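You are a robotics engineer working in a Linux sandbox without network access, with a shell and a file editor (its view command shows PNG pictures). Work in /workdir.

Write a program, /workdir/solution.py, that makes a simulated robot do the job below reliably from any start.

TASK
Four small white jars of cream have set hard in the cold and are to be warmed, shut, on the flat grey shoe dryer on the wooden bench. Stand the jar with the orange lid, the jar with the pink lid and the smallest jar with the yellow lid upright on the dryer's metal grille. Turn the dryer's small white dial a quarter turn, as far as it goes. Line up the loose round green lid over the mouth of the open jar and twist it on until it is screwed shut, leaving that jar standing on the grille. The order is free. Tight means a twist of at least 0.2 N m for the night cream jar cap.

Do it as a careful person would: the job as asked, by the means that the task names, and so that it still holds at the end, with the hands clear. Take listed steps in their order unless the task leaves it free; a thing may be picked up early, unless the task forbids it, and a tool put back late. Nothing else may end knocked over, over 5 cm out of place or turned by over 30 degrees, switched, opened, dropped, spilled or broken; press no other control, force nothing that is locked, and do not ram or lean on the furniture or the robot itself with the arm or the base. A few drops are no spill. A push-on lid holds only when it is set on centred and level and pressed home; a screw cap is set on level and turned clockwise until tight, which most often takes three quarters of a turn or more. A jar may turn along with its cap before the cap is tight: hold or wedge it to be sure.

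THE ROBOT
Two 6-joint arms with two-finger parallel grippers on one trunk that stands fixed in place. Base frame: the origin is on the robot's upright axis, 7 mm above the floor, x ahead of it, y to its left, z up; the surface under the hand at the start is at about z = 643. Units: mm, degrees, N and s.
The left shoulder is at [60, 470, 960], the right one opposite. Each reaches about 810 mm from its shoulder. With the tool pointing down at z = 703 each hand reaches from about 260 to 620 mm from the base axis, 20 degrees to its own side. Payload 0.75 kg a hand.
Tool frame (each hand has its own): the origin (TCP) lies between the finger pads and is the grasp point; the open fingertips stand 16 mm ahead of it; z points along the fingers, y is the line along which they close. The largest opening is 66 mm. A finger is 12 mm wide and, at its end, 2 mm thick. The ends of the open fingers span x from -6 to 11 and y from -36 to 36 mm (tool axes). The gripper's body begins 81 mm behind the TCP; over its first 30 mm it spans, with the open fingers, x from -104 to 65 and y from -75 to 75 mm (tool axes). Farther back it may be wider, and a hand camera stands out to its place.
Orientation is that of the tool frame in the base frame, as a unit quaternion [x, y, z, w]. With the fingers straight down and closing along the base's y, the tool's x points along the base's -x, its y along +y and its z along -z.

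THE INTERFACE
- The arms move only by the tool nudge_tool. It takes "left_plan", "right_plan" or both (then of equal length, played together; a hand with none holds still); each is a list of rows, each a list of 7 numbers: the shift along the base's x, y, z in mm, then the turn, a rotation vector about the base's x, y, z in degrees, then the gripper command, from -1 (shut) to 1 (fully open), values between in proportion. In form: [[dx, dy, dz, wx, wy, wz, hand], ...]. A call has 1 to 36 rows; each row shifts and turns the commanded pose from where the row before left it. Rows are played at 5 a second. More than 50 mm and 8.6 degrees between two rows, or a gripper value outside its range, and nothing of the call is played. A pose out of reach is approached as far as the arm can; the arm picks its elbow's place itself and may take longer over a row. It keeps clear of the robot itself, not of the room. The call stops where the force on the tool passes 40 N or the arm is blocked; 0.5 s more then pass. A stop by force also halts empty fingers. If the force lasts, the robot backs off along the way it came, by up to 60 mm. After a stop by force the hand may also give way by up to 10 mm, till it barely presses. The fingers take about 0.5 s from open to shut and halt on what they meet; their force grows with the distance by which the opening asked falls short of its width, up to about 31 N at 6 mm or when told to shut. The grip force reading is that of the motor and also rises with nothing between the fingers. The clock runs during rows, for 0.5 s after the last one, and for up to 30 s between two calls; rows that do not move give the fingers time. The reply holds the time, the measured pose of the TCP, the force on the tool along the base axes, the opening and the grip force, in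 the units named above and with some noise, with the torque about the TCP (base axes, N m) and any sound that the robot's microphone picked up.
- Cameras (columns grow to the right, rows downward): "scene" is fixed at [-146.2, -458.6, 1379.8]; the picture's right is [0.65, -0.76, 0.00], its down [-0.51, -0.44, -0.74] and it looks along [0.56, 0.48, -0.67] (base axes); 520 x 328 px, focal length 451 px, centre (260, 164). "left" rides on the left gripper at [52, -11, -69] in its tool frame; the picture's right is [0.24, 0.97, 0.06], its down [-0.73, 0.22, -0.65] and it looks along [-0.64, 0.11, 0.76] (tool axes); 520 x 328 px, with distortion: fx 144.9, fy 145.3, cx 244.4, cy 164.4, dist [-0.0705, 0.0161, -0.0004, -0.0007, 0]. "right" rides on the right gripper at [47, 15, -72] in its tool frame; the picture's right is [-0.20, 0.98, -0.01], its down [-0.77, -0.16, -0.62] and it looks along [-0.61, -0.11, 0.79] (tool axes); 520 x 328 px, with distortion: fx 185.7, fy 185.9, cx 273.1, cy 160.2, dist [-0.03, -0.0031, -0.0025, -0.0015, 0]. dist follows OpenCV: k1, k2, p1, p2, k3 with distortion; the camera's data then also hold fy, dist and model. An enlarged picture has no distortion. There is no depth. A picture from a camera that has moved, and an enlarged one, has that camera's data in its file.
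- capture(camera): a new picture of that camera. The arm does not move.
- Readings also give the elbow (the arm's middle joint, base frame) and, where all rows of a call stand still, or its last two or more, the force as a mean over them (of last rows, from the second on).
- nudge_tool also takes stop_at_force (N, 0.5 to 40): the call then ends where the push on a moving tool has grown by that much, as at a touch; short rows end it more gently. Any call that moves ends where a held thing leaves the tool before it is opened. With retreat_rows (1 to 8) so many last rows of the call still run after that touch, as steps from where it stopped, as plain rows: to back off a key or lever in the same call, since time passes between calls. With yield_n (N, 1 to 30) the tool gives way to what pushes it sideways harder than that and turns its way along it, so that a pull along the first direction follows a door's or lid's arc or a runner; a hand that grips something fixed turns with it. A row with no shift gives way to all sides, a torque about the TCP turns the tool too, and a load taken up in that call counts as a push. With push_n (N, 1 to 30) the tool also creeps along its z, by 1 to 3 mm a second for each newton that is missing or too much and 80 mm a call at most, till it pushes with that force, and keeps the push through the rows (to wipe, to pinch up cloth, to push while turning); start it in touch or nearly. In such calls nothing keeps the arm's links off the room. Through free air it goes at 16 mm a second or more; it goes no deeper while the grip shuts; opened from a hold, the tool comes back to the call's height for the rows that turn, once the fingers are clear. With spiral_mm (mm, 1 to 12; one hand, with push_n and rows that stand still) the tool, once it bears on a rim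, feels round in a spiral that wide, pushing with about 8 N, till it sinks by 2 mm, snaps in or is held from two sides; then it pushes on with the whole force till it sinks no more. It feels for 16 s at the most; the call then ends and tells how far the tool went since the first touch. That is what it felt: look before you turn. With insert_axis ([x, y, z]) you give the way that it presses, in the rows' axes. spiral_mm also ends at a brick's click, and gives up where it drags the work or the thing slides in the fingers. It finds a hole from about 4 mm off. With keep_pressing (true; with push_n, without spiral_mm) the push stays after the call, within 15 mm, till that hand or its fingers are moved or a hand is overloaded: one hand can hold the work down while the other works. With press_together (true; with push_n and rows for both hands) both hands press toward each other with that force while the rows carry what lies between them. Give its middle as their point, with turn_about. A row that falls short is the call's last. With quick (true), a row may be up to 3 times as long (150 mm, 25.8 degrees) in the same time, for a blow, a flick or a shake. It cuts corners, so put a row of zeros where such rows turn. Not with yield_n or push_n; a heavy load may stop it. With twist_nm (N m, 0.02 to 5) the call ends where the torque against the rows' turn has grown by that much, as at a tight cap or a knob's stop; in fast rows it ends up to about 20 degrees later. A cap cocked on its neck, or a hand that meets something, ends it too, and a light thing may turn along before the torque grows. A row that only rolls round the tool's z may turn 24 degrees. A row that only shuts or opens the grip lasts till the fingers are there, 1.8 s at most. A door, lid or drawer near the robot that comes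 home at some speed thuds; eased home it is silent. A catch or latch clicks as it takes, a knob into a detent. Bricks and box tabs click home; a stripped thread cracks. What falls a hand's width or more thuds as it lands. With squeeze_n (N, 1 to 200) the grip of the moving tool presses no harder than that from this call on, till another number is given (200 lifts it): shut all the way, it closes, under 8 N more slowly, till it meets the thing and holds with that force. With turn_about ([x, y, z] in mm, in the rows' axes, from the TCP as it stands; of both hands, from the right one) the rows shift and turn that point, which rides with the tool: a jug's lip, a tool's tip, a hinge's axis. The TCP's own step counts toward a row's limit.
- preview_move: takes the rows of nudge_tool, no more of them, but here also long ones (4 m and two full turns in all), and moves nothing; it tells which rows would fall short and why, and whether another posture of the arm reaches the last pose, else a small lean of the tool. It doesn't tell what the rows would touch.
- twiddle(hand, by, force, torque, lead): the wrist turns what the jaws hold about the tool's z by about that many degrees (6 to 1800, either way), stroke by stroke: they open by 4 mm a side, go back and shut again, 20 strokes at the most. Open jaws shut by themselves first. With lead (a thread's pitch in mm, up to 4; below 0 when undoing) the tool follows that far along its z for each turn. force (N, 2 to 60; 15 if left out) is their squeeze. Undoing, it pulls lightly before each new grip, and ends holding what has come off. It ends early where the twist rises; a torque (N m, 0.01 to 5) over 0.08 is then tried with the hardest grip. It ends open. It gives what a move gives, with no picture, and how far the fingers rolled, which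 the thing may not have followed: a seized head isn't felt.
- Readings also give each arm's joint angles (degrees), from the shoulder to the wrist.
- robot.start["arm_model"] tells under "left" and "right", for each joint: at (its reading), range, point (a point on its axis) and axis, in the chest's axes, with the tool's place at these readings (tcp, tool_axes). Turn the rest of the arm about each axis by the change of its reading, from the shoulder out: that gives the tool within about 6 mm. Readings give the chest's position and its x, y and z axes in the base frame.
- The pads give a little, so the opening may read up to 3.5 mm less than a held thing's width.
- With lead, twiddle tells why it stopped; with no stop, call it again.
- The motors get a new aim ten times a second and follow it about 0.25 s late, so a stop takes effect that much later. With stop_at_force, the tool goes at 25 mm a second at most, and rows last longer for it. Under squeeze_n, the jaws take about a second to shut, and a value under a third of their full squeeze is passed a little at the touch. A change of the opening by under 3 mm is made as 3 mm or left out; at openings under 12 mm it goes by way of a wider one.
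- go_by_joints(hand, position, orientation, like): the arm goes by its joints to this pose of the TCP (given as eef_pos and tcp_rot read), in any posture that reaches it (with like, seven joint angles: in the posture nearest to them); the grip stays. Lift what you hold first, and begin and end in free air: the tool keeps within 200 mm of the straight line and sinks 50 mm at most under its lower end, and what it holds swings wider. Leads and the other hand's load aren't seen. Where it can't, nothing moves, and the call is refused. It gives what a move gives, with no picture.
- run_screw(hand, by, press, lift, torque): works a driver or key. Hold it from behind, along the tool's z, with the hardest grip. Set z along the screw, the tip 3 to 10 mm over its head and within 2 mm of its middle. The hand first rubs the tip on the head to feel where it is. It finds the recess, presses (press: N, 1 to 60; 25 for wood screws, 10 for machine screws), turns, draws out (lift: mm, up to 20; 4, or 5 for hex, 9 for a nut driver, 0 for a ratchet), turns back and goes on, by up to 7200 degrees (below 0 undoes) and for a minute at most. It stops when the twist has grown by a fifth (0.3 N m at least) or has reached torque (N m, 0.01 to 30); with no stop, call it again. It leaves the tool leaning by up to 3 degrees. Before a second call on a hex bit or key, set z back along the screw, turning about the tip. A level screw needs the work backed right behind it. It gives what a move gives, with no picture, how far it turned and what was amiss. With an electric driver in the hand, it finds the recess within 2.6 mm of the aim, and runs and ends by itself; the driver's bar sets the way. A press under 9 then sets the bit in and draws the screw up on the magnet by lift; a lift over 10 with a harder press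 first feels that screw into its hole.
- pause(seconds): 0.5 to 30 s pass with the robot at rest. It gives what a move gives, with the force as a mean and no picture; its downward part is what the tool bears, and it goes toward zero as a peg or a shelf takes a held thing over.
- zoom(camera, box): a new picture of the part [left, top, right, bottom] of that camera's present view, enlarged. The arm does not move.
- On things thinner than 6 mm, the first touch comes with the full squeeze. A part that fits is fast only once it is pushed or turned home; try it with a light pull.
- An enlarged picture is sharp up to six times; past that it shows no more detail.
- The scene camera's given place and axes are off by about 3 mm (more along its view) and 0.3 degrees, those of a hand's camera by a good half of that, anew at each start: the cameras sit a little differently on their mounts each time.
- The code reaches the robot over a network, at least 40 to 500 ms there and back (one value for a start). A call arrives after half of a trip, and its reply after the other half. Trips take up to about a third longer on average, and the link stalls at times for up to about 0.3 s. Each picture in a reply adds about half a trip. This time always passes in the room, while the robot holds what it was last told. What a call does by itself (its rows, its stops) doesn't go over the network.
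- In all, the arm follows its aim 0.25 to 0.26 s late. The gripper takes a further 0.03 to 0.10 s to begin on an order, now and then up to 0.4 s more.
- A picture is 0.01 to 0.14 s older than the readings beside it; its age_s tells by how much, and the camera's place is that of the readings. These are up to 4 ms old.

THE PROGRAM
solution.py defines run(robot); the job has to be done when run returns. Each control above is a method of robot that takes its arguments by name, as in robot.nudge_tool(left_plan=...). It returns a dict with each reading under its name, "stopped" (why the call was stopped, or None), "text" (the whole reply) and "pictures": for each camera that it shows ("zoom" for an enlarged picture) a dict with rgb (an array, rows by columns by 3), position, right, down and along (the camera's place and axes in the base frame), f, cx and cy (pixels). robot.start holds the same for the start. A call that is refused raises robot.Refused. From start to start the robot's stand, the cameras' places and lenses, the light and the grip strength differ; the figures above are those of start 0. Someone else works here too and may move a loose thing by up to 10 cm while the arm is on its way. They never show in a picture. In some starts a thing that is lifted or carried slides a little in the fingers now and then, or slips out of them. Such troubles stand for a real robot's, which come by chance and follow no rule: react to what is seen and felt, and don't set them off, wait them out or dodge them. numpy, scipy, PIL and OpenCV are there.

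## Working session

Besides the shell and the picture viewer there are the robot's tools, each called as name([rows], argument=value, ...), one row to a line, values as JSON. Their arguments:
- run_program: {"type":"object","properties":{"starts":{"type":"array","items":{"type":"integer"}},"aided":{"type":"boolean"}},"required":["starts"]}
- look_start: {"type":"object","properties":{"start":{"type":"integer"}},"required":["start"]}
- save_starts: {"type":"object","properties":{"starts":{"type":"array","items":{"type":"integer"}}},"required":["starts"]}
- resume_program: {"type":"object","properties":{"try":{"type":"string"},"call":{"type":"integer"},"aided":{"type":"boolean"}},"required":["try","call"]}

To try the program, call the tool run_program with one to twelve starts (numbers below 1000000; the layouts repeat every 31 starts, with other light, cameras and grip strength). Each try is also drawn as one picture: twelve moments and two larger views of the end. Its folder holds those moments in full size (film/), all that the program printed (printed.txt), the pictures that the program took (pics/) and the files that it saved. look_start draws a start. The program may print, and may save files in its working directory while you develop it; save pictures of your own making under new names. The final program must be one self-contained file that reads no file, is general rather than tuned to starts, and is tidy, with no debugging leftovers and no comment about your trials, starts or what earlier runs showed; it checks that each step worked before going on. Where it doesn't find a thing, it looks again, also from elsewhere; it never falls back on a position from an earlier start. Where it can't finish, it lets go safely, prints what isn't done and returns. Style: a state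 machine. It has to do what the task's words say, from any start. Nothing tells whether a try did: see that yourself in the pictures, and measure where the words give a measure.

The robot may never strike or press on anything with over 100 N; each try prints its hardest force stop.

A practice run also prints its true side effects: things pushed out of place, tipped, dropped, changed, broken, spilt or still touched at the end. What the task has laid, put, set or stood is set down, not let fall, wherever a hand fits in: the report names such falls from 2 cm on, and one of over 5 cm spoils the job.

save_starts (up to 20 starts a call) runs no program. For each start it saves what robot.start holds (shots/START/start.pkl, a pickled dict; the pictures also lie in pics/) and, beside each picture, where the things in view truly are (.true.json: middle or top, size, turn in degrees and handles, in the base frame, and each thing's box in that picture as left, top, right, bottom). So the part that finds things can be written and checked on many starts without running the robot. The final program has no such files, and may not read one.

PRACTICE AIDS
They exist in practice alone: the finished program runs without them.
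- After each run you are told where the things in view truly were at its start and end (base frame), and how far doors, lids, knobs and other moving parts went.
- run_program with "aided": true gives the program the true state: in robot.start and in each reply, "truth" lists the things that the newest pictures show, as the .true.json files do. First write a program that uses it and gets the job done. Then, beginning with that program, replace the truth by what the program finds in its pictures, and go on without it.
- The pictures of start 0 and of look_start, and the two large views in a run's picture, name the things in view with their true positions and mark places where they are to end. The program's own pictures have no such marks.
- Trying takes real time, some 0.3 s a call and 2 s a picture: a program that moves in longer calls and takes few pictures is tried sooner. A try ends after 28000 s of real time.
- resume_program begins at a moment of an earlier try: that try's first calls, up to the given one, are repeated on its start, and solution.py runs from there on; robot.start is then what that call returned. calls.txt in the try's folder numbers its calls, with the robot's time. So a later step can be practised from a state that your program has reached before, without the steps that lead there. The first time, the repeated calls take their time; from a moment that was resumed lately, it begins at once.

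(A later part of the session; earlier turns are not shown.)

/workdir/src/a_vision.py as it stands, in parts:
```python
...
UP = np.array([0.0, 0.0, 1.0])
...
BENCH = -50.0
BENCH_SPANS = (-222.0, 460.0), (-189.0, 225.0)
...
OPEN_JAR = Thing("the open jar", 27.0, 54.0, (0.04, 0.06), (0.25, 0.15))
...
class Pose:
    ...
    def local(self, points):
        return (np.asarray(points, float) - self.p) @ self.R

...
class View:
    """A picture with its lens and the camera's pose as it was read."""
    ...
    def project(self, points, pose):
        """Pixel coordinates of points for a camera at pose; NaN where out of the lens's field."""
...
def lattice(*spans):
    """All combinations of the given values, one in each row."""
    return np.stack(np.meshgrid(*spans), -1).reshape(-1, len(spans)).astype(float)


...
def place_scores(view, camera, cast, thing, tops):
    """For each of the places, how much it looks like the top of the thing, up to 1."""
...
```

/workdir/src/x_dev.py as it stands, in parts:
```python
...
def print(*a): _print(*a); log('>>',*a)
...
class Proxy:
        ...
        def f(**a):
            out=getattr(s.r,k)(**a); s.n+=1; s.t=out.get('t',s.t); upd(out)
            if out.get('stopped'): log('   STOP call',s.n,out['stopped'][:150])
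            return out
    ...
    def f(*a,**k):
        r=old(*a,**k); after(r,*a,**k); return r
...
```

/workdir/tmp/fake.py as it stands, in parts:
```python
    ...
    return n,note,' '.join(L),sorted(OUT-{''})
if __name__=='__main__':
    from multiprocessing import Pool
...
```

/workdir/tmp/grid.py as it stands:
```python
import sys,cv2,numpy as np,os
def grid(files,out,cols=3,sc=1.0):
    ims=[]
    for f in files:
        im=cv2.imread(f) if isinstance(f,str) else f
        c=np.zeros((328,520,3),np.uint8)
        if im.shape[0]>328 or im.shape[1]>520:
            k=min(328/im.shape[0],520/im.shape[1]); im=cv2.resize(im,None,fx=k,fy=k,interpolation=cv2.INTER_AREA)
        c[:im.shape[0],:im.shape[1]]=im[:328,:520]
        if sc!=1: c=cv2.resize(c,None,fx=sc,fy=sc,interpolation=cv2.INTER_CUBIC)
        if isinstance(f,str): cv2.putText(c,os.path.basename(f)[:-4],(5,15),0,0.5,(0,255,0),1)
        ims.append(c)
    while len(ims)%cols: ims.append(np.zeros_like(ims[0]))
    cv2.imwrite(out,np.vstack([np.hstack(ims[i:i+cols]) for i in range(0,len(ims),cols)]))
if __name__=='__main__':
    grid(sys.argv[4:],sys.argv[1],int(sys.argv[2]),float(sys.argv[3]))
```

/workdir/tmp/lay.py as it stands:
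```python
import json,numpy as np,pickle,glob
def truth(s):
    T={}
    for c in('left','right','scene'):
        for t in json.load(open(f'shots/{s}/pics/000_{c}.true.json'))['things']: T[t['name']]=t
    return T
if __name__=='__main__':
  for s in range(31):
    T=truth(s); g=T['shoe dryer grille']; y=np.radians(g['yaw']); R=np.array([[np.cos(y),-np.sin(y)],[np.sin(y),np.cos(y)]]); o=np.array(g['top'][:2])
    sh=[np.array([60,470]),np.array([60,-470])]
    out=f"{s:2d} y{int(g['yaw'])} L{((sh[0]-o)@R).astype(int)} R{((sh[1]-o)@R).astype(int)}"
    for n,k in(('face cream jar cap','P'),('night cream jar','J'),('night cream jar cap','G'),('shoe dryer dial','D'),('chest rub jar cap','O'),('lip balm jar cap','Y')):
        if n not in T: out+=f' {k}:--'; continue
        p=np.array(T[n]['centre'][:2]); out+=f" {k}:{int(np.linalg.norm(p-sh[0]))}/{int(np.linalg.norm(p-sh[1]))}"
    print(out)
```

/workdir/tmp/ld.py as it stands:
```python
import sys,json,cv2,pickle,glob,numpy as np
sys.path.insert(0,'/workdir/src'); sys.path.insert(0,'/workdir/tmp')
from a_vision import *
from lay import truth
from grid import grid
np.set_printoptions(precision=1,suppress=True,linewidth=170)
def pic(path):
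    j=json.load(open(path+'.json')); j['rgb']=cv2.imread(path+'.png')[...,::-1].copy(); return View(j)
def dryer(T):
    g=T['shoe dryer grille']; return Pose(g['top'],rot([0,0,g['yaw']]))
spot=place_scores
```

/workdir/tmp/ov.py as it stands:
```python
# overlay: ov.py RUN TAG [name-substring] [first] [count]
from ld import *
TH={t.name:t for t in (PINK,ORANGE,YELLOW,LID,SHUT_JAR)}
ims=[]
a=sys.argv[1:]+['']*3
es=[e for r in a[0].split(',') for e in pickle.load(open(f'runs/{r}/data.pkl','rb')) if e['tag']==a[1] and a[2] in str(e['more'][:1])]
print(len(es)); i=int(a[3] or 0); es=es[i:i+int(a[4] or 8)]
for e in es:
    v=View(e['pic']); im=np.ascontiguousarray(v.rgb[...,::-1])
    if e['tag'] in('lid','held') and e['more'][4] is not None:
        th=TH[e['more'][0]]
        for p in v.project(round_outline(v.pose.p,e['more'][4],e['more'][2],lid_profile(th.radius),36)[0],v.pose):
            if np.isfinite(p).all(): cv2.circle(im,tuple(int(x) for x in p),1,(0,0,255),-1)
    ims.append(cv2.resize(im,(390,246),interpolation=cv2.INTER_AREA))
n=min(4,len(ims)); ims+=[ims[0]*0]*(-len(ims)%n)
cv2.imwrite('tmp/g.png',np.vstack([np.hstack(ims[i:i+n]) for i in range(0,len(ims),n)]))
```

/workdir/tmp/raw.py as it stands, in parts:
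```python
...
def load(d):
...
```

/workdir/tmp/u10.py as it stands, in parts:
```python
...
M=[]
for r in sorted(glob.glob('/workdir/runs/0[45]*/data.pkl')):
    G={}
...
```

```bash
cd /workdir && cat src/a_vision.py | sed -n 400,680p; cat src/x_dev.py
```

```text
    ends on the edges of the plain picture. Returns x and which points of the outline lie on an edge.
    """
    x = np.zeros(len(spread))
    points, tangents, inner = shape(x)
    mm = view.f[0] / max(camera.local(points)[:, 2].mean(), 30.0)
    smooth = np.atleast_3d(cv2.GaussianBlur(image, (0, 0), max(0.6 * mm, 0.5)))
    normals = edge_pixels(view, camera, points, tangents, inner)[1] * max(mm, 1.0)
    px = view.project(points + shifts[:, None], camera)
    falls = fall(pick(smooth, px - normals) - pick(smooth, px + normals))
    x[:3] = shifts[np.tanh(falls / (2 * least)).mean(1).argmax()]
    for reach in (2.5, 1.4, 0.9, 0.4):
        if reach < 1.0:
            image, least = view.plain, 0.02
        px, normals = edge_pixels(view, camera, *shape(x))
        edges = px + normals * edge_offsets(image, px, normals, math.ceil(max(reach * mm, 2.0)), least)[:, None]

        def misses(x):
            return ((edges - view.project(shape(x)[0], camera)) * normals).sum(1) / mm

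        def residuals(step):
            return np.r_[2.0 * soften(np.nan_to_num(misses(x + step)), max(reach / 5, 0.5 / mm)), (x + step) / spread]

        x = x + least_squares(residuals, np.zeros(len(x)), max_nfev=15).x
    return x, np.abs(misses(x)) < max(1.2 / mm, 0.35)


def lattice(*spans):
    """All combinations of the given values, one in each row."""
    return np.stack(np.meshgrid(*spans), -1).reshape(-1, len(spans)).astype(float)


def finger_outline(width):
    """Points on the edges of both fingertips in the tool's frame, their tangents and inner points."""
    points, tangents, inner = [], [], []
    for side in (-1.0, 1.0):
        y = side * width / 2
        for origin, way, first, last in (([3.4, y, 16], [1, 0, 0], -3.8, 3.8),
                                         ([-1.57, y, 16], [-0.136, 0, -1], 2, 20),
                                         ([8.37, y + 2.25 * side, 16], [0.204, 0.424 * side, -1], 1, 12)):
            points += [np.add(origin, t * np.array(way)) for t in np.linspace(first, last, 12)]
            tangents += [way] * 12
            inner += [[3.4, y + 3 * side, 8]] * 12
    return np.array(points), np.array(tangents, float), np.array(inner)


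def fit_mount(view, mount, width):
    """The camera's true pose on the hand, from where it sees the fingertips; None if unsure."""
    points, tangents, inner = finger_outline(width)
    span = np.arange(-8.0, 8.1)
    shift, found = fit_shape(view, mount, -view.log.mean(2), 0.12, lambda x: (points + x, tangents, inner + x),
                             lattice(span, span, span[::2]), [10.0] * 3)
    found = found.reshape(6, -1).mean(1)
    return mount.moved(-shift) if found.mean() > 0.7 and min(found[0], found[3]) > 0.4 else None


def round_outline(eye, top, axis, profile, count=72):
    """Outline, seen from eye, of a round thing whose profile is a list of (radius, depth below its top)."""
    outward = circle(axis, count)
    radius, depth = np.array(profile, float).T
    widest = ((radius - (outward @ (eye - top))[:, None]) / ((eye - top) @ axis + depth)).argmax(1)
    middles = top - np.outer(depth[widest], axis)
    return middles + outward * radius[widest, None], np.cross(axis, outward), middles


def lid_profile(radius):
    return [(radius - 1.2, 0.0), (radius - 0.5, 0.3), (radius - 0.2, 1.0), (radius - 0.2, LID.height)]


def chroma(view):
    """Colour without brightness: red against green, and both against blue."""
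    r, g, b = np.moveaxis(view.log, -1, 0)
    return cv2.GaussianBlur(np.stack([r - g, (r + g) / 2 - b], -1), (0, 0), 0.8)


def colour_cast(view, camera):
    """The chroma of the grille's grey, for a camera placed in the dryer's frame."""
    span = np.arange(-120.0, 121.0, 5.0)
    return np.nanmedian(view.sample(chroma(view), plane_grid(span, span), camera).reshape(-1, 2), 0)


def colour_match(colours, thing):
    """From 0 to 1: how well chromas fit the thing's."""
    along = unit(np.array(thing.colour))
    off = (colours - thing.colour) @ np.array([along, along[::-1] * [1, -1]]).T / thing.spread
    return np.nan_to_num(np.exp(-0.5 * (off ** 2).sum(-1)))


def likeness(colours, own):
    """From 0 to 1: how well each row of chromas fits its own one."""
    distance = np.linalg.norm(colours - own[..., None, :], axis=-1)
    return np.exp(-0.5 * (distance / (0.06 + 0.14 * np.linalg.norm(own, axis=-1, keepdims=True))) ** 2)


def lid_scores(view, camera, colours, thing, tops):
    """How much each place looks like an even disc of the thing's size and colour."""
    around = circle(UP, 20)
    disc = np.vstack([around * 0.8, around[::2] * 0.45]) * thing.radius
    inside = view.sample(colours, tops[:, None] + disc, camera)
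    own = np.median(np.nan_to_num(inside), 1)
    near_side = ((camera.p - tops) @ around.T > 0)[..., None]
    rim = view.sample(colours, tops[:, None] + around * (thing.radius + 5) - near_side * LID.height * UP, camera)
    contrast = np.nan_to_num(likeness(inside, own)).mean(1) - np.nan_to_num(likeness(rim, own), nan=0.5).mean(1)
    return np.sqrt(colour_match(own, thing)) * contrast


def mouth_scores(view, camera, colours, thing, tops):
    """How much each place looks like the smooth grey disc of foil in the open jar's top."""
    image, around, radius = cv2.GaussianBlur(view.log, (0, 0), 0.7), circle(UP, 20), MOUTH[0]

    def ring(size, depth=MOUTH[1]):
        return view.sample(image, tops[:, None] + around * size - UP * depth, camera)

    inside = np.array([ring(radius * share) for share in (0.87, 0.65, 0.43, 0.2)])
    rough = np.maximum(fall(inside[:-1] - inside[1:]), fall(inside - np.roll(inside, 1, 2))[:-1])
    smooth = (np.exp(-0.5 * (rough / 0.09) ** 2) * np.isfinite(inside[0, ..., 0])).mean((0, 2))
    edge = np.tanh(np.maximum(fall(ring(radius + 2.1) - inside[0]), fall(ring(radius + 5.6) - inside[0])) / 0.15)
    grey = colour_match(view.sample(colours, tops[:, None] + 8.0 * around, camera).mean(1), thing)
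    return (smooth * edge.mean(1)) ** 2 * grey


def ray_depths(eye, rays, middles, axes, radius, ends):
    """For each cylinder, how far each ray goes before it meets it; infinite where it doesn't."""
    origins = eye - middles
    along, slope = (origins * axes).sum(1, keepdims=True), axes @ rays.T + 1e-9
    a, b = 1.0 - slope ** 2, origins @ rays.T - along * slope
    root = np.sqrt((b * b - a * ((origins ** 2).sum(1, keepdims=True) - along ** 2 - radius ** 2)).clip(0))
    faces = np.array([(end - along) / slope for end in ends])
    enter, leave = np.maximum((-b - root) / a, faces.min(0)), np.minimum((root - b) / a, faces.max(0))
    return np.where(enter < leave, enter, np.inf)


def fit_lying(view, camera, thing, middle, axis=None):
    """Fit a jar on its side to the patch of colour at middle. Returns how well, its lid's middle and its axis."""
    across = circle(unit(middle - camera.p), 4)[:2]
    points = middle + lattice(*[np.linspace(-1.8, 1.8, 44)] * 2) @ across * thing.radius
    rays = (points - camera.p) / np.linalg.norm(points - camera.p, axis=1, keepdims=True)
    colours, blue = chroma(view), np.nan_to_num(view.sample(view.log, points, camera)[:, 2])
    own = np.median(view.sample(colours, cube(middle, 2.5), camera), 0)
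    patch = likeness(view.sample(colours, points, camera), own) > 0.45
    white = np.tanh(blue - np.median(blue))
    half, best = LID.height / 2, UP * (0.0 if axis is None else heading(axis))
    for step, turns in ((0.25 * thing.radius, np.arange(0.0, 360.0, 20.0)), (2.0, np.arange(0.0, 360.0, 15.0)),
                        (0.7, np.arange(-10.0, 11.0, 2.5))):
        trials = best + lattice(*[np.arange(-3, 4) * step] * 2, turns if axis is None else [0.0])
        middles, axes = middle + trials * [1, 1, 0], rot(trials * UP)[:, :, 0]
        lid = ray_depths(camera.p, rays, middles, axes, thing.radius, (half, -half))
        body = ray_depths(camera.p, rays, middles, axes, thing.radius - 2.0, (-half, half - thing.length))
        shared = ((lid < body) & patch).sum(1) / ((lid < body) | patch).sum(1)
        i = (shared + 0.1 * (body < lid) @ white / (1 + (body < lid).sum(1))).argmax()
        best = trials[i]
    return shared[i], middles[i], axes[i]


def lying_scores(view, camera, colours, thing, tops):
    """How much the likeliest patches of the thing's colour look like the lid of a jar on its side."""
    own = np.median(np.nan_to_num(view.sample(colours, tops[:, None] + 3.0 * circle(UP, 8), camera)), 1)
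    near, far = (likeness(view.sample(colours, tops[:, None] + size * thing.radius * circle(UP, 20), camera), own)
                 for size in (0.45, 1.7))
    blobs = np.sqrt(colour_match(own, thing)) * np.nan_to_num(np.sqrt(near.mean(1)) - 2.0 * far.mean(1))
    scores = np.zeros(len(tops))
    for _ in range(3):
        i = blobs.argmax()
        if blobs[i] > 0.2:
            scores[i] = colour_match(own[i], thing) ** 0.1 * fit_lying(view, camera, thing, tops[i])[0] - 0.35
        blobs[np.linalg.norm(tops - tops[i], axis=1) < 1.5 * thing.radius] = 0.0
    return scores


def place_scores(view, camera, cast, thing, tops):
    """For each of the places, how much it looks like the top of the thing, up to 1."""
    colours = chroma(view) - cast.astype(np.float32)
    rate = mouth_scores if thing is OPEN_JAR else lying_scores if thing.length else lid_scores
    likely = np.argsort(-colour_match(view.sample(colours, tops, camera), thing))[:20000 if thing is OPEN_JAR else 5000]
    scores = np.zeros(len(tops))
    scores[likely] = rate(view, camera, colours, thing, tops[likely])
    return scores


def flatness(view, camera, thing, tops):
    """From 0.5 to 1: how evenly each place is lit, as a flat lid is and a curved thing of its colour is not."""
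    disc = np.vstack([circle(UP, 20) * 0.65, circle(UP, 10) * 0.35]) * thing.radius
    light = np.nan_to_num(view.sample(view.log.mean(2), tops[:, None] + disc, camera))
    spread = np.percentile(np.abs(light - np.median(light, 1, keepdims=True)), 75, axis=1)
    return np.interp(spread, [0.045, 0.09], [1.0, 0.5])


def fit_lid(view, camera, thing, tops, axes, reach, tilt):
    """Top and axis of a lid within reach (mm) of one of the tops and tilt (degrees) of one of the axes; or None."""
    colours, top, axis = chroma(view), tops[0], axes[0]
    own = np.median(np.nan_to_num(view.sample(colours, top + 0.4 * thing.radius * circle(axis, 16), camera)), 0)
    shades = (colours @ own / (own @ own + 1e-6)).clip(1.0, 2.0)[..., None] * own  # a sheen may pale the top
    image = -np.tanh(np.linalg.norm(colours - shades, axis=-1) / np.clip(0.6 * np.linalg.norm(own), 0.3, 0.5))
    span = np.arange(-reach, reach + 0.1, 1.5)
    shifts = lattice(span, span) @ circle(unit(top - camera.p), 4)[:2]

    def placed(x):
        return top + x[:3], rot(x[3:] @ circle(axis, 4)[:2]) @ axis

    def shape(x):
        return round_outline(camera.p, *placed(x), lid_profile(thing.radius))

    most, best = 0.5, None
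    for top, axis in itertools.product(tops, axes):
        x, found = fit_shape(view, camera, image, 0.15, shape, shifts, [10.0] * 3 + [tilt] * 2)
        if found.mean() > most:
            most, best = found.mean(), placed(x)
        if most > 0.88:
            break
    return best


def is_upturned(view, camera, top):
    """Whether the green lid shows its hollow side: a bright rim round a darker inside."""
    rings = np.array([0.97, 0.94, 0.85, 0.8])[:, None, None] * LID.radius * circle(UP, 36)
    light = view.sample(view.log.mean(2), top + rings, camera)
    return np.nanmedian(light[:2].max(0) - light[2:].mean(0)) > 0.3


def fit_mouth(view, camera, top, least):
    """Top and axis of the open jar, a few mm at most from the guess; None if less of its rim than least shows."""

    def fit(shifts):
        return fit_shape(view, camera, view.log, 0.05, lambda x: round_outline(camera.p, top + x, UP, [MOUTH]),
                         shifts, [5.0, 5.0, 0.7])

    first, away = fit(lattice(*[np.arange(-5.0, 5.1)] * 2, [-2.0, 0.0, 2.0])), unit((top - camera.p) * [1, 1, 0])
    farther = [fit(first[0][None] + way * away) for way in (2.0, 3.5, 5.0, 6.5)]  # the thread's ridge can mislead
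    x, found = max(first, *farther, key=lambda result: result[1].mean())
    return (top + x, UP) if found.mean() > least else None


def locate(view, camera, cast, thing, guess, reach, axes):
    """The exact top and axis of a thing within reach of the guess, and near one of the axes; None if there is none."""
    offsets = lattice(*[np.arange(-reach, reach + 0.1, 2.0)] * 2, [0.0])
    scores = place_scores(view, camera, cast, thing, guess + offsets)
    depths = np.outer([0.0, -5.0, 5.0, -10.0, 10.0], unit(guess - camera.p))
    for i in (scores.argmax(), (scores * (np.linalg.norm(offsets, axis=1) < 7.0)).argmax()):
        if scores[i] < 0.15:
            continue
        if thing is OPEN_JAR:
            fit = fit_mouth(view, camera, guess + offsets[i], np.interp(scores[i], [0.15, 0.4], [0.7, 0.5]))
        else:
            fit = fit_lid(view, camera, thing, guess + offsets[i] + depths, axes, 4.5, 2.0 if len(axes) == 1 else 10.0)
        if fit and abs(fit[0][2] - guess[2]) < 11.0:
            return fit
    return None


def dial_score(view, camera):
    """From 0 to 1: how clearly the white dial shows on the console, for a camera placed in the dryer's frame."""
    light, shifts = view.log[..., 2], lattice(*[[-4.0, 0.0, 4.0]] * 2, [0.0])[:, None]
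    around = round_outline(camera.p, DIAL_TOP, UP, [(DIAL.radius + 3.0, 0.0), (DIAL.radius + 5.0, DIAL.height)], 16)[0]
    face = np.median(view.sample(light, DIAL_TOP + 8.0 * circle(UP, 16) + shifts, camera), 1, keepdims=True)
    contrast = np.nan_to_num(np.tanh((face - view.sample(light, around + shifts, camera)) / 0.4))
    return np.interp(contrast.mean(1).max(), [0.6, 0.95], [0.0, 1.0])


def fit_dial(view, camera, top):
    """The middle of the dial's top and the way that its black bar points; None if they don't show."""
    light, span = view.log.mean(2), np.arange(-18.0, 18.1, 1.2)
    profile = [(DIAL.radius - 1.7, 0.0), (DIAL.radius + 0.1, DIAL.height)]
    x, found = fit_shape(view, camera, light, 0.15, lambda x: round_outline(camera.p, top + x, UP, profile),
                         lattice(span, span, np.arange(-10.0, 11.0, 5.0)), [10.0, 10.0, 4.0])
    grid = plane_grid(*[np.arange(-11.0, 11.1, 0.2)] * 2)
    values = np.where(np.linalg.norm(grid, axis=-1) < 11.0, view.sample(light, top + x + grid, camera), np.nan)
    black, white = np.nanpercentile(values, [3, 50])
    if found.mean() < 0.3 or not white - black > 0.6:
        return None
    blobs = cv2.connectedComponents(np.uint8(values < 0.6 * black + 0.4 * white))[1]
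    bar = grid[blobs == np.bincount(blobs[blobs > 0]).argmax()]
    _, spread, ways = np.linalg.svd(bar - bar.mean(0), full_matrices=False)
    if not 150 < len(bar) < 1200 or spread[0] < 2.0 * spread[1]:
        return None
    return top + x, ways[0] * np.sign(ways[0] @ bar.mean(0))


import pickle, time, os
np.set_printoptions(precision=1,suppress=True,linewidth=250)
LOG=open('log.txt','w'); DATA=[]; JOB=None
_print=print
def log(*a): _print(*a,file=LOG,flush=True)
def print(*a): _print(*a); log('>>',*a)
NAMES={PINK:'face cream jar cap',ORANGE:'chest rub jar cap',YELLOW:'lip balm jar cap',LID:'night cream jar cap',SHUT_JAR:'night cream jar cap',OPEN_JAR:'night cream jar'}
NAMES.update({LYING[j]:NAMES[j] for j in LYING})
TRUTH={}; STATE=[State.SURVEY]
def upd(r):
    for t in r.get('truth') or []:
        o=TRUTH.get(t['name']); TRUTH[t['name']]=t
        if o and JOB and JOB.dryer and 'centre' in t and 'jar' in t['name'] and not (JOB.load and NAMES[JOB.load.thing][:8]==t['name'][:8]):
            d=np.linalg.norm(np.subtract(t['centre'],o['centre']))
            if d>12 and (t['name'].endswith('cap') or t['name'].startswith('night')): log('  MOVED',t['name'],JOB.dryer.local(o['centre']).round(),'to',JOB.dryer.local(t['centre']).round(),'tilt',t['tilt'],'call',JOB.robot.n)
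def true_dryer():
    g=TRUTH['shoe dryer grille']; return Pose(g['top'],rot([0,0,g['yaw']]))
def true_top(thing):
    t=TRUTH.get(NAMES[thing])
    if t is None or 'shoe dryer grille' not in TRUTH: return None
    return JOB.dryer.apply(true_dryer().local(np.array(t['centre'])+UP*(27 if thing is OPEN_JAR else 0 if thing.length else 6.25)))
def err(thing,p):
    t=true_top(thing)
    return None if t is None or p is None else (p-t)@JOB.dryer.R
def short(thing): return thing.name.split()[-2]+('J' if thing is SHUT_JAR else 'L' if thing.length else '')
class Proxy:
    def __init__(s,r): s.r=r; s.start=r.start; s.Refused=r.Refused; s.n=0; s.t=0; upd(r.start)
    def __getattr__(s,k):
        def f(**a):
            out=getattr(s.r,k)(**a); s.n+=1; s.t=out.get('t',s.t); upd(out)
            if out.get('stopped'): log('   STOP call',s.n,out['stopped'][:150])
            return out
        return f
def hook(cls,name,after):
    old=getattr(cls,name) if cls else globals()[name]
    def f(*a,**k):
        r=old(*a,**k); after(r,*a,**k); return r
    setattr(cls,name,f) if cls else globals().__setitem__(name,f)
def rel():
    j,c=TRUTH.get('night cream jar'),TRUTH.get('night cream jar cap')
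    if not(j and c): return ''
    D=true_dryer(); return f"jar {D.local(j['centre']).round()[:2]} cap {D.local(c['centre']).round()} t{c['tilt']} rel {int((j['yaw']-c['yaw'])%360)}"
for st in State:
    if hasattr(Job,st.name.lower()) and st is not State.CHOOSE:
        def mk(st,old):
            def f(self):
                STATE[0]=st; snapshot(self,st); log('==',st.name,'call',self.robot.n,'t',self.robot.t,'cpu',round(time.process_time())); return old(self)
            return f
        setattr(Job,st.name.lower(),mk(st,getattr(Job,st.name.lower())))
hook(Job,'measure',lambda r,s,th,reach,ax=None: log('  measure',short(th),*((s.dryer.local(s.places[th]),'err',err(th,s.places[th]),*(('axis',r[1]@s.dryer.R*57,rel()) if ax else ())) if r else ('FAILED true at',true_top(th) is not None and s.dryer.local(true_top(th)),rel() if ax else ''))))
hook(Job,'note_things',lambda r,s,*a: log('  noted',*[f'{short(t)}{s.dryer.local(p).round()[:2]}e{None if err(t,p) is None else int(np.linalg.norm(err(t,p)))}' for t,p in s.places.items()]))
hook(Job,'measure_lying',lambda r,s,th,ax=None: log('  lying',s.dryer.local(r[0]),'err',err(th,r[0]),'dir',round(heading(r[1])),'true',NAMES[th] in TRUTH and round(heading(np.subtract(TRUTH[NAMES[th]]['centre'],TRUTH[NAMES[th][:-4]]['centre'])))))
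hook(None,'place_scores',lambda r,v,c,cast,th,tops: th.length and (log('   lying spot %.2f'%r.max(),err(th,tops[r.argmax()])),keep('lying',v,c,th.name,cast)))
hook(Job,'best_option',lambda r,s,o,skip=None,**k: log('  plan',r[0].name,s.dryer.local(r[1].p).round(),'lean',round(math.degrees(math.acos(-r[1].R[2,2].clip(-1,1)))),'q',r[0].chain.posture(r[1]).round(),'gap',clearances([r[1]],HAND,s.dryer,s.cans(skip))[0].round()))
hook(Job,'check_load',lambda r,s: log('  load',s.load.top,s.load.axis*57,'w',s.arm.read('width'),'z %.1f'%s.dryer.local(s.arm.pose().apply(s.load.top))[2],'err',err(s.load.thing,s.arm.pose().apply(s.load.top))))
hook(Arm,'bear',lambda r,s,f,turn=0,hold=None: VERBOSE and log('  bear',round(f),JOB.dryer.local(s.pose().apply(FINGERTIP)).round(),'F',s.read('force').round(),'tw %.2f'%s.twist(),'' if hold is None else (s.joints()-hold)[[0,3,4]],rel()))
VERBOSE=False
hook(Job,'stroke',lambda r,s,*a: log('  stroke',' '.join('%.2f'%x for x in r),rel()))
hook(Job,'turn_lid',lambda r,s,*a: log('  turned',rel()))
hook(None,'fit_lid',lambda r,v,c,th,*a: keep('held' if a[2]>5 else 'lid',v,c,th.name,JOB.dryer.local(a[0][0]),(r[1] if r else a[1][0])@JOB.dryer.R,JOB.arm.cast,r and JOB.dryer.local(r[0])) or r is None and log('   fit_lid failed',short(th)))
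hook(Arm,'glide',lambda r,s,t,**k: (STATE[0] is State.SET_LID and k.get('step')==2 or STATE[0] is State.TURN_LID_OVER and k.get('step')==3) and log('  hook miss',s.pose().p-t.p,'F',s.read('force').round(),rel()))
hook(Arm,'set_opening',lambda r,s,o,**k: o==0 and log('  shut',r,'grip',s.read('grip_force')))
_correct=Arm.correct
def correct(s,pose):
    p=s.pose(); log('  correct',pose.p-p.p,rotvec(pose.R@p.R.T)); _correct(s,pose); POSES.append(('grille',s.name,s.joints(),pose.p,pose.R,s.read('force')))
Arm.correct=correct
def keep(tag,view,camera,*more):
    D=JOB.dryer.inv(); c=D@camera
    DATA.append(dict(tag=tag,pic=dict(rgb=view.rgb,position=c.p,right=c.R[:,0],down=c.R[:,1],along=c.R[:,2],f=view.f[0],fy=view.f[1],cx=view.centre[0],cy=view.centre[1],dist=view.dist),more=more,truth=dict(TRUTH)))
hook(None,'place_scores',lambda r,v,c,cast,th,tops: 27<len(tops)<2000 and not th.length and (COL.append((th.name,v.sample(chroma(v),tops[r.argmax()][None],c)[0]-cast,r.max())),r.max()<.45 and (log('   weak spot %.2f'%r.max()),keep('weak',v,c,th.name,cast,JOB.dryer.local(tops.mean(0))))))
hook(None,'place_scores',lambda r,v,c,cast,th,tops: STATE[0] is State.INSPECT and log('  inspect',short(th),'%.2f'%r.max()))
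hook(None,'fit_mouth',lambda r,v,c,t,l: keep('spot',v,c,JOB.arm.zoom_cast))
hook(None,'fit_mount',lambda r,v,m,w: r is None and (log('  fit_mount failed'),keep('mount',v,JOB.dryer@m,w)))
hook(Job,'note_things',lambda r,s,v,c,cast: keep('note',v,c,cast))
hook(None,'fit_dial',lambda r,v,c,t: keep('dial',v,c) or log('  dial',r and JOB.dryer.local(r[0])-DIAL_TOP,'true',TRUTH.get('shoe dryer dial',{}).get('now')))
hook(Job,'agreement',lambda r,s,v,c: (keep('calib',v,c,r,s.dryer.local(s.arm.read_pose().p)),log('  agree %.2f'%r,(c@s.arm.mount.inv()).p-s.arm.read_pose().p)) if r>-1.5 else 0)
RAW=[]; POSES=[]; COL=[]
hook(Arm,'play',lambda r,s,*a,**k: r or RAW.append((s.name,STATE[0].name,s.aim.p,s.aim.R,s.joints(),s.read('force'),s.read('moment'))))
SNAP={'raw':RAW,'poses':POSES,'col':COL}; RESUME=None
def snapshot(j,st):
    P=lambda p: p and (p.p,p.R)
    SNAP[j.robot.n,st.name]=pickle.dumps(dict(dryer=P(j.dryer),se=P(j.scene_error),arm=j.arm and j.arm.name,load=j.load and (j.load.thing.name,*j.load[1:]),places=[(s.thing.name+'L'*bool(s.thing.length),s.top,s.score) for s in j.places.sightings],upset=[t.name for t in j.upset],
      plain={k:v for k,v in vars(j).items() if k not in('robot','arms','scene_lens','dryer','arm','load','places','tries','survey','scene_error','upset')},tries={k:v for k,v in j.tries.items() if isinstance(k,str)},
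      arms=[dict(aim=P(a.aim),mount=P(a.mount),**{k:getattr(a,k) for k in('lag','trim','opening','zoom_cast','cast')},fixes=[(q,P(p)) for q,p in a.fixes],chain=(a.chain.at,a.chain.points,a.chain.axes,P(a.chain.tool))) for a in j.arms]))
def restore(robot):
    global JOB
    d,key=RESUME; S=pickle.load(open(f'/workdir/runs/{d}/snap.pkl','rb')); z=pickle.loads(S[key]); TRUTH.update({**S['truth0'],**TRUTH})
    robot.start={**S['start'],**{k:v for k,v in robot.start.items() if k!='pictures'}}; robot.n=key[0]; j=JOB=Job(robot); T={t.name+'L'*bool(t.length):t for t in NAMES}; j.upset={T[n] for n in z.get('upset',[])}
    vars(j).update(z['plain']); j.tries.update(z['tries']); j.dryer=Pose(*z['dryer']); j.scene_error=Pose(*z.get('se',(np.zeros(3),np.eye(3)))); j.arm={a.name:a for a in j.arms}.get(z['arm'])
    j.load=z['load'] and Load(T[z['load'][0]],*z['load'][1:]); j.places.revise(bool,[Sighting(T[n],p,c) for n,p,c in z['places']]); j.places.last=dict(j.places)
    for a,v in zip(j.arms,z['arms']): vars(a).update(v); a.aim=Pose(*v['aim']); a.mount=Pose(*v['mount']); a.fixes=[(q,Pose(*p)) for q,p in a.fixes]; c=a.chain=copy.copy(a.model); c.at,c.points,c.axes,t=v['chain']; c.tool=Pose(*t); c.shoulder=c.points[1]
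    j.survey=lambda: State[key[1]]
def run(robot):
    global JOB
    if RESUME: restore(Proxy(robot))
    else: JOB=Job(Proxy(robot))
    SNAP['start']=dict(JOB.robot.start); SNAP['truth0']=dict(TRUTH)
    try: JOB.run()
    finally:
        log('end call',JOB.robot.n,'t',JOB.robot.t,'cpu',round(time.process_time()),rel()); pickle.dump(DATA,open('data.pkl','wb')); pickle.dump(SNAP,open('snap.pkl','wb'))
```

```bash
cd /workdir && python3 tmp/ov.py 052_start18 note "" 0 12; grep -n "" runs/052_start18/log.txt | sed -n 110,175p | cut -c1-170; head -12 runs/052_start111/log.txt
```

```text
21
110:  correct [-0.1 -1.  -1.4] [0.2 0.3 0.3]
111:  dial [ 0.4 -0.6 -1. ] true 0.0
112:  shut 27.0 grip 12.4
113:  dial [ 0.8 -1.  -1.7] true 90.0
114:>> the dial stands at 90 degrees
115:== FREE_LID call 225 t 298.0 cpu 24
116:== BRING_NEAR call 225 t 298.0 cpu 24
117:== TAKE_LID call 225 t 298.0 cpu 24
118:  plan right [ 87. -93.  26.] lean 0 q [ 42.  30. 122.  -3.  27.   4.] gap 10.0
119:  correct [0.9 1.  0.7] [-0.2 -0.1 -0.2]
120:  measure green [ 89.5 -95.2  12.4] err [-0.  -1.6 -0.8]
121:  measure green [ 89.2 -94.9  12.6] err [-0.3 -1.4 -0.7]
122:  shut 54.9 grip 25.1
123:  load [2.4 0.2 5.4] [  0.1   0.  -57. ] w 54.9 z 30.9 err [-0.8 -1.2 -1.3]
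124:== SET_LID call 242 t 317.4 cpu 26
125:  plan right [ 37. -12.  88.] lean 0 q [ 39.  32. 100.  -3.  48.   3.] gap 18.0
126:  correct [ 0.3 -0.6 -0.6] [-0.1 -0.2  0.1]
127:   weak spot 0.08
128:  noted orange[77. 56.]e1 yellow[-62. -45.]e1 pink[ -25. -105.]e1 open[114. 159.]e345
129:  noted orange[77. 56.]e1 yellow[-62. -45.]e1 pink[ -25. -105.]e1 open[114. 159.]e345
130:  measure open FAILED true at [ -89.9 -120.3   54. ] 
131:>> SET_LID: the open jar is not where it was
132:== RECOVER call 249 t 322.4 cpu 27
133:  load [2.4 0.2 5.3] [  0.1   0.  -57. ] w 54.9 z 82.6 err [-0.1 -1.2 -0.7]
134:  plan right [ 88. -93.  28.] lean 0 q [ 42.  30. 122.  -2.  28.   3.] gap 12.0
135:  correct [-0.4  0.5  0.8] [ 0.2  0.1 -0. ]
136:  load [2.4 0.2 5.3] [  0.1   0.  -57. ] w 54.9 z 37.5 err [-0.  -1.9 -0.8]
137:  measure green [ 88.6 -93.5  12. ] err [-0.7 -1.9 -1.2]
138:== FREE_LID call 261 t 339.5 cpu 28
139:== BRING_NEAR call 261 t 339.5 cpu 28
140:  plan right [110. 155.  69.] lean 10 q [ 24.  48.  72. -14.  57. -97.] gap 17.0
141:  correct [ 0.5 -0.1  0.1] [-0.1  0.4  0. ]
142:   weak spot 0.11
143:  noted orange[77. 56.]e1 yellow[-62. -45.]e1 pink[ -25. -105.]e1 green[ 89. -93.]e2 open[ -90. -120.]e0
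144:  noted orange[77. 56.]e1 yellow[-62. -45.]e1 pink[ -25. -105.]e1 green[ 89. -93.]e2 open[ -90. -120.]e0
145:  measure open FAILED true at [ -89.9 -120.3   54. ] 
146:  plan right [ -93. -119.   70.] lean 0 q [60. 40. 88. -3. 51. -7.] gap 23.0
147:  correct [ 0.2 -0.4 -0.8] [ 0.1 -0.4 -0.1]
148:  measure open [ -90.  -119.8   55.4] err [-0.1  0.5  1.4]
149:  measure open [ -89.8 -119.6   55.4] err [0.  0.7 1.4]
150:  plan right [ -93. -120.   37.] lean 0 q [ 60.  44.  88.  -3.  48. -27.] gap 18.0
151:  correct [-0.6 -0.3  0.7] [0.1 0.1 0. ]
152:  measure open [ -89.7 -120.2   56.3] err [0.1 0.1 2.3]
153:   weak spot 0.37
154:  measure open [ -89.7 -120.3   56. ] err [ 0.1 -0.   2. ]
155:  shut 53.1 grip 24.4
156:  load [  3.    0.  -20.2] [  0.2   0.3 -57. ] w 53.1 z 70.4 err [1.  0.3 1.4]
157:  plan right [-103. -107.   44.] lean 0 q [ 59.  46.  83.  -3.  51. -27.] gap 19.0
158:  correct [ 0.1  0.1 -0.6] [ 0.1 -0.  -0. ]
159:  load [  3.    0.  -20.2] [  0.2   0.3 -57. ] w 53.1 z 90.5 err [ 0.4 -0.6  1.5]
160:  measure open [-103.1 -105.7   54.3] err [-0.9 -0.4  0.3]
161:== TAKE_LID call 311 t 400.8 cpu 32
162:  plan right [ 86. -91.  26.] lean 0 q [ 42.  31. 122.  -3.  27.   4.] gap 10.0
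163:  correct [0.4 1.2 0.4] [-0.  -0.3  0.1]
164:  measure green [ 88.4 -93.6  12.4] err [-0.9 -2.  -0.8]
165:  measure green [ 88.2 -92.9  12.4] err [-1.2 -1.3 -0.9]
166:  shut 54.9 grip 24.5
167:  load [2.4 0.2 7.1] [  0.1  -0.2 -57. ] w 54.9 z 31.0 err [-1.  -1.3 -1.3]
168:== SET_LID call 328 t 420.0 cpu 33
169:  plan right [-64. -30.  90.] lean 0 q [ 49.  42.  81.  -3.  57. -97.] gap 36.0
170:  correct [-0.3 -1.8 -0.6] [0.  0.6 0. ]
171:  measure open [-102.5 -106.5   54.4] err [-0.3 -1.2  0.4]
172:  load [2.5 0.  7. ] [  0.1  -0.2 -57. ] w 54.9 z 82.9 err [ 1.6  0.1 -0.4]
173:  hook miss [ 0.3 -0.8  1.5] F [ -8. -14.   4.] jar [-106. -105.] cap [-104. -106.   65.] t23 rel 255
174:  hook miss [ 0.3  0.2 -0.3] F [ -9. -14.   4.] jar [-108. -104.] cap [-107. -105.   60.] t16 rel 256
175:  hook miss [0.7 0.2 0.1] F [ -8. -15.   5.] jar [-109. -103.] cap [-109. -104.   57.] t9 rel 257
== SURVEY call 0 t 0 cpu 1
  noted orange[ 309. -114.]e2 yellow[312. -21.]e5 pink[-195. -120.]e2 green[ 93. -96.]e2 open[-81. -93.]e2
== FREE_LID call 9 t 8.0 cpu 1
== BRING_NEAR call 9 t 8.0 cpu 1
  plan right [ 30. -49. 110.] lean 0 q [ 41.  26. 105.  -0.  49.  -0.] gap 72.0
  agree -0.11 [-13.8  -6.5   1.1]
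  agree 0.43 [ 6.1 -8.2  1.1]
  correct [ 6.1 -8.2  1.1] [1.4 1.8 0.4]
== TAKE_LID call 13 t 12.2 cpu 2
  plan right [ 91. -94.  26.] lean 0 q [ 42.  30. 123.  -3.  26.   3.] gap 10.0
  correct [-0.8  0.5 -0.2] [ 0. -0. -0.]
  measure green [ 90.  -95.9  12.5] err [-0.6 -1.4 -0.7]
```

View /workdir/tmp/g.png

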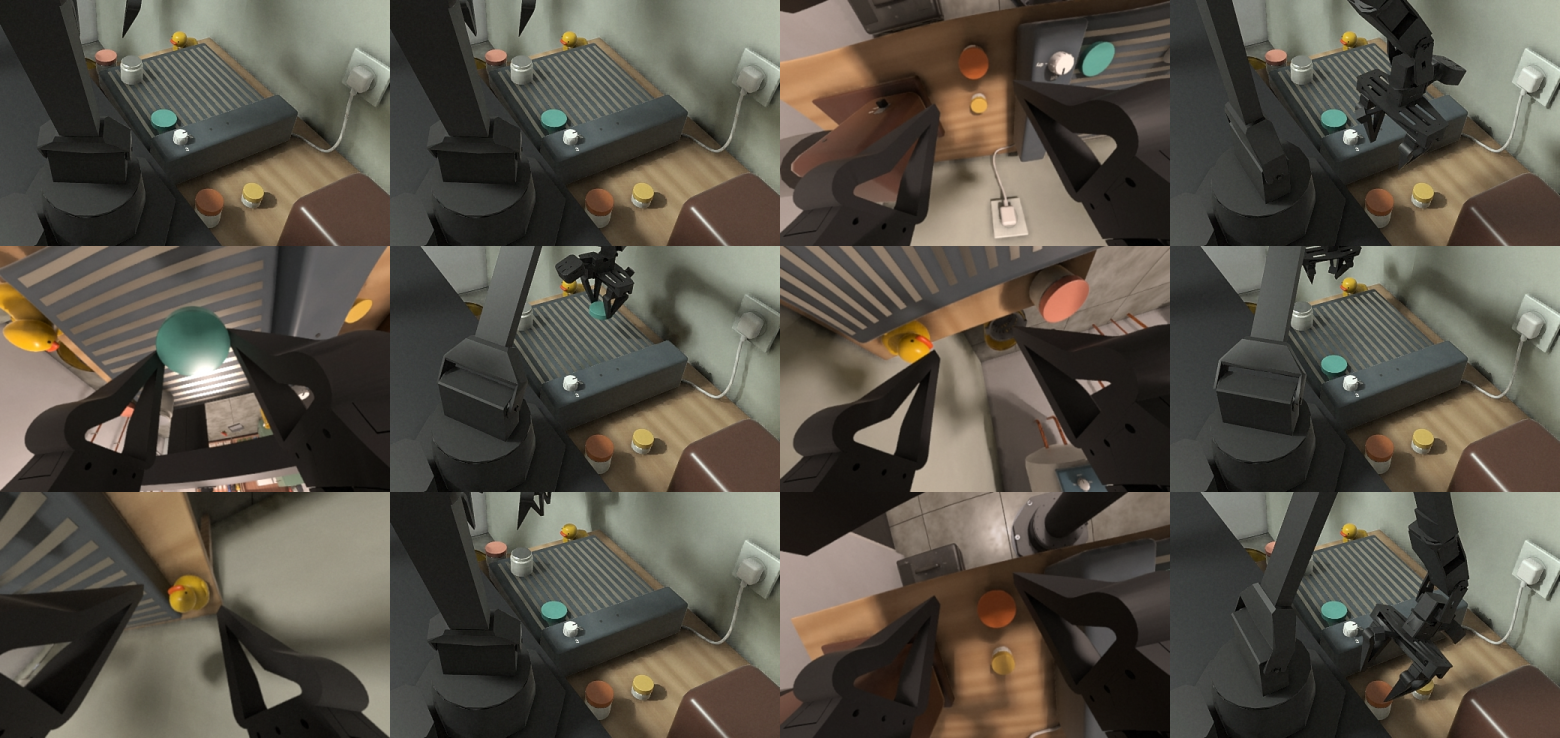

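```bash
cd /workdir && cat tmp/ld.py; ls runs | sed 's/_start.*//' | sort | uniq -c | tail -22 | tr '\n' ' '; du -sh runs; grep -n "def sight_gaps" -A22 src/b_arm.py
```

```text
import sys,json,cv2,pickle,glob,numpy as np
sys.path.insert(0,'/workdir/src'); sys.path.insert(0,'/workdir/tmp')
from a_vision import *
from lay import truth
from grid import grid
np.set_printoptions(precision=1,suppress=True,linewidth=170)
def pic(path):
    j=json.load(open(path+'.json')); j['rgb']=cv2.imread(path+'.png')[...,::-1].copy(); return View(j)
def dryer(T):
    g=T['shoe dryer grille']; return Pose(g['top'],rot([0,0,g['yaw']]))
spot=place_scores
     12 029       1 030       1 031       1 032       1 033       8 034       9 035       1 036      12 037      12 038       6 039       1 040       6 041      12 042       1 045      12 046       4 047       1 048       1 049      12 050       8 051      12 052 5.8G	runs
48:    def sight_gaps(self, q, eye, points):
49-        """How near the arm's middle line comes to the line from the eye to each point."""
50-        joints, _, tool = self.links(q)
51-        corners = np.vstack([joints[[1, 2, 4]], tool.p]) - eye
52-        body = np.vstack([np.linspace(a, b, 8) for a, b in zip(corners, corners[1:])])
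53-        sights = (points - eye) / np.linalg.norm(points - eye, axis=1, keepdims=True)
54-        return np.sqrt(np.abs((body ** 2).sum(1) - (sights @ body.T) ** 2).min(1))
55-
56-    def forward(self, q):
57-        """The tool's pose and the Jacobian (mm and degrees for each degree)."""
58-        points, axes, tool = self.links(q)
59-        return tool, np.vstack([np.radians(np.cross(axes, tool.p - points)).T, axes.T])
60-
61-    def inverse(self, target, q):
62-        """Joint angles near q that give the target, or None where there are none."""
63-        for _ in range(40):
64-            tool, J = self.forward(q)
65-            miss = pose_miss(target, tool)
66-            if np.abs(miss).max() < 0.02:
67-                return q
68-            J = J * POSE_WEIGHTS[:, None]
69-            step = np.linalg.solve(J.T @ J + 0.01 * np.eye(6), J.T @ miss)
70-            q = q + step * min(1.0, 25.0 / np.abs(step).max())
```

```bash
cd /workdir && cat > tmp/v1.py <<'E'
# gather wide views with the open jar's truth
from ld import *
out=[]
for d in sorted(glob.glob('runs/0[2-5]*')):
    try: D=pickle.load(open(d+'/data.pkl','rb'))
    except Exception: continue
    n=0
    for i,e in enumerate(D):
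        if e['tag']!='note': continue
        T=e['truth']
        if not all(k in T for k in('night cream jar','night cream jar cap','shoe dryer grille')): continue
        j,c=T['night cream jar'],T['night cream jar cap']
        if np.linalg.norm(np.subtract(j['centre'],c['centre']))<45: continue
        top=dryer(T).local(np.array(j['centre'])+UP*27)
        out.append(dict(run=d[5:],i=i,n=n,pic=e['pic'],cast=e['more'][0],top=top)); n+=1
print(len(out)); pickle.dump(out,open('tmp/v1.pkl','wb'))
from collections import Counter
print(Counter((o['pic']['position'][2]>400,o['n']==0) for o in out))
E
python3 tmp/v1.py
```

```text
365
Counter({(np.False_, False): 127, (np.True_, True): 120, (np.True_, False): 118})
```

```bash
cd /workdir && cat > tmp/v2.py <<'E'
from ld import *
O=pickle.load(open('tmp/v1.pkl','rb'))
places = lattice(*(np.arange(*span, 3.0) for span in BENCH_SPANS), [0.0])
on = (np.abs(places[:, 0] - 35.0) < 185.0) & (np.abs(places[:, 1]) < 160.0)
places[:, 2] = np.where(on, 0.0, BENCH) + 54
ok=~on | (places[:, 0] < 150.0 - 0.8 * 27); places=places[ok]
rows=[]
for k,o in enumerate(O):
    v=View(o['pic']); c=v.pose
    s=place_scores(v,c,o['cast'],OPEN_JAR,places)
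    near=np.linalg.norm(places-o['top'],axis=1)<10
    cands=[]
    if near.any():
        i=np.flatnonzero(near)[s[near].argmax()]; cands.append((i,s[i],True))
    px=v.project(places,c); tp=v.project(o['top'][None],c)[0]
    rad=v.f[0]*27/np.linalg.norm(o['top']-c.p)
    t=s.copy(); t[np.linalg.norm(places-o['top'],axis=1)<35]=0
    t[np.nan_to_num(np.linalg.norm(px-tp,axis=1),nan=1e4)<rad*.8]=0
    for _ in range(4):
        i=t.argmax()
        if t[i]<.15: break
        cands.append((i,s[i],False)); t[np.linalg.norm(places-places[i],axis=1)<35]=0
    rows+=[(k,places[i],sc,tr) for i,sc,tr in cands]
pickle.dump(rows,open('tmp/v2.pkl','wb')); print(len(rows))
for scene in (True,False):
  for tr in (True,False):
    x=[r[2] for r in rows if r[3]==tr and (O[r[0]]['pic']['position'][2]>400)==scene]
    print(scene,tr,len(x),np.histogram(x,np.arange(0,1.01,.1))[0])
E
time python3 tmp/v2.py
```

```text
1777
True True 231 [  7   4  11   4   4  18  32 100  50   1]
True False 952 [  0   4 427 414 101   4   0   2   0   0]
False True 90 [48 10  4  5  3  4  1  5  9  1]
False False 504 [  0   7 261 226  10   0   0   0   0   0]
real	1m57.255s
user	1m51.628s
sys	0m7.856s
```

```bash
cd /workdir && cat > tmp/v3.py <<'E'
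from ld import *
O=pickle.load(open('tmp/v1.pkl','rb')); rows=pickle.load(open('tmp/v2.pkl','rb'))
def crop(r,txt):
    v=View(O[r[0]]['pic']); c=v.pose; p=v.project((r[1]-UP*22)[None],c)[0]; h=v.f[0]*60/c.local(r[1])[2]
    if not np.isfinite(p).all(): return np.zeros((96,96,3),np.uint8)
    s=48/h; im=cv2.warpAffine(np.ascontiguousarray(v.rgb[...,::-1]),np.array([[s,0,48-s*p[0]],[0,s,48-s*p[1]]]),(96,96))
    cv2.putText(im,txt,(1,10),0,.35,(0,255,255)); return im
def sheet(ims,n=14):
    ims=ims+[ims[0]*0]*(-len(ims)%n); return np.vstack([np.hstack(ims[i:i+n]) for i in range(0,len(ims),n)])
scene=lambda r:O[r[0]]['pic']['position'][2]>400
if __name__=='__main__':
    T=sorted([r for r in rows if r[3] and scene(r)],key=lambda r:r[2]); H=sorted([r for r in rows if r[3] and not scene(r) and r[2]>.15],key=lambda r:r[2]); Fa=sorted([r for r in rows if not r[3]],key=lambda r:-r[2])
    cv2.imwrite('tmp/g.png',np.vstack([sheet([crop(r,'%.2f'%r[2]) for r in X]) for X in (T[10:52]+T[52::13][:14],H[-28:],Fa[:28])]))
E
python3 tmp/v3.py
```

```text
(no output)
```

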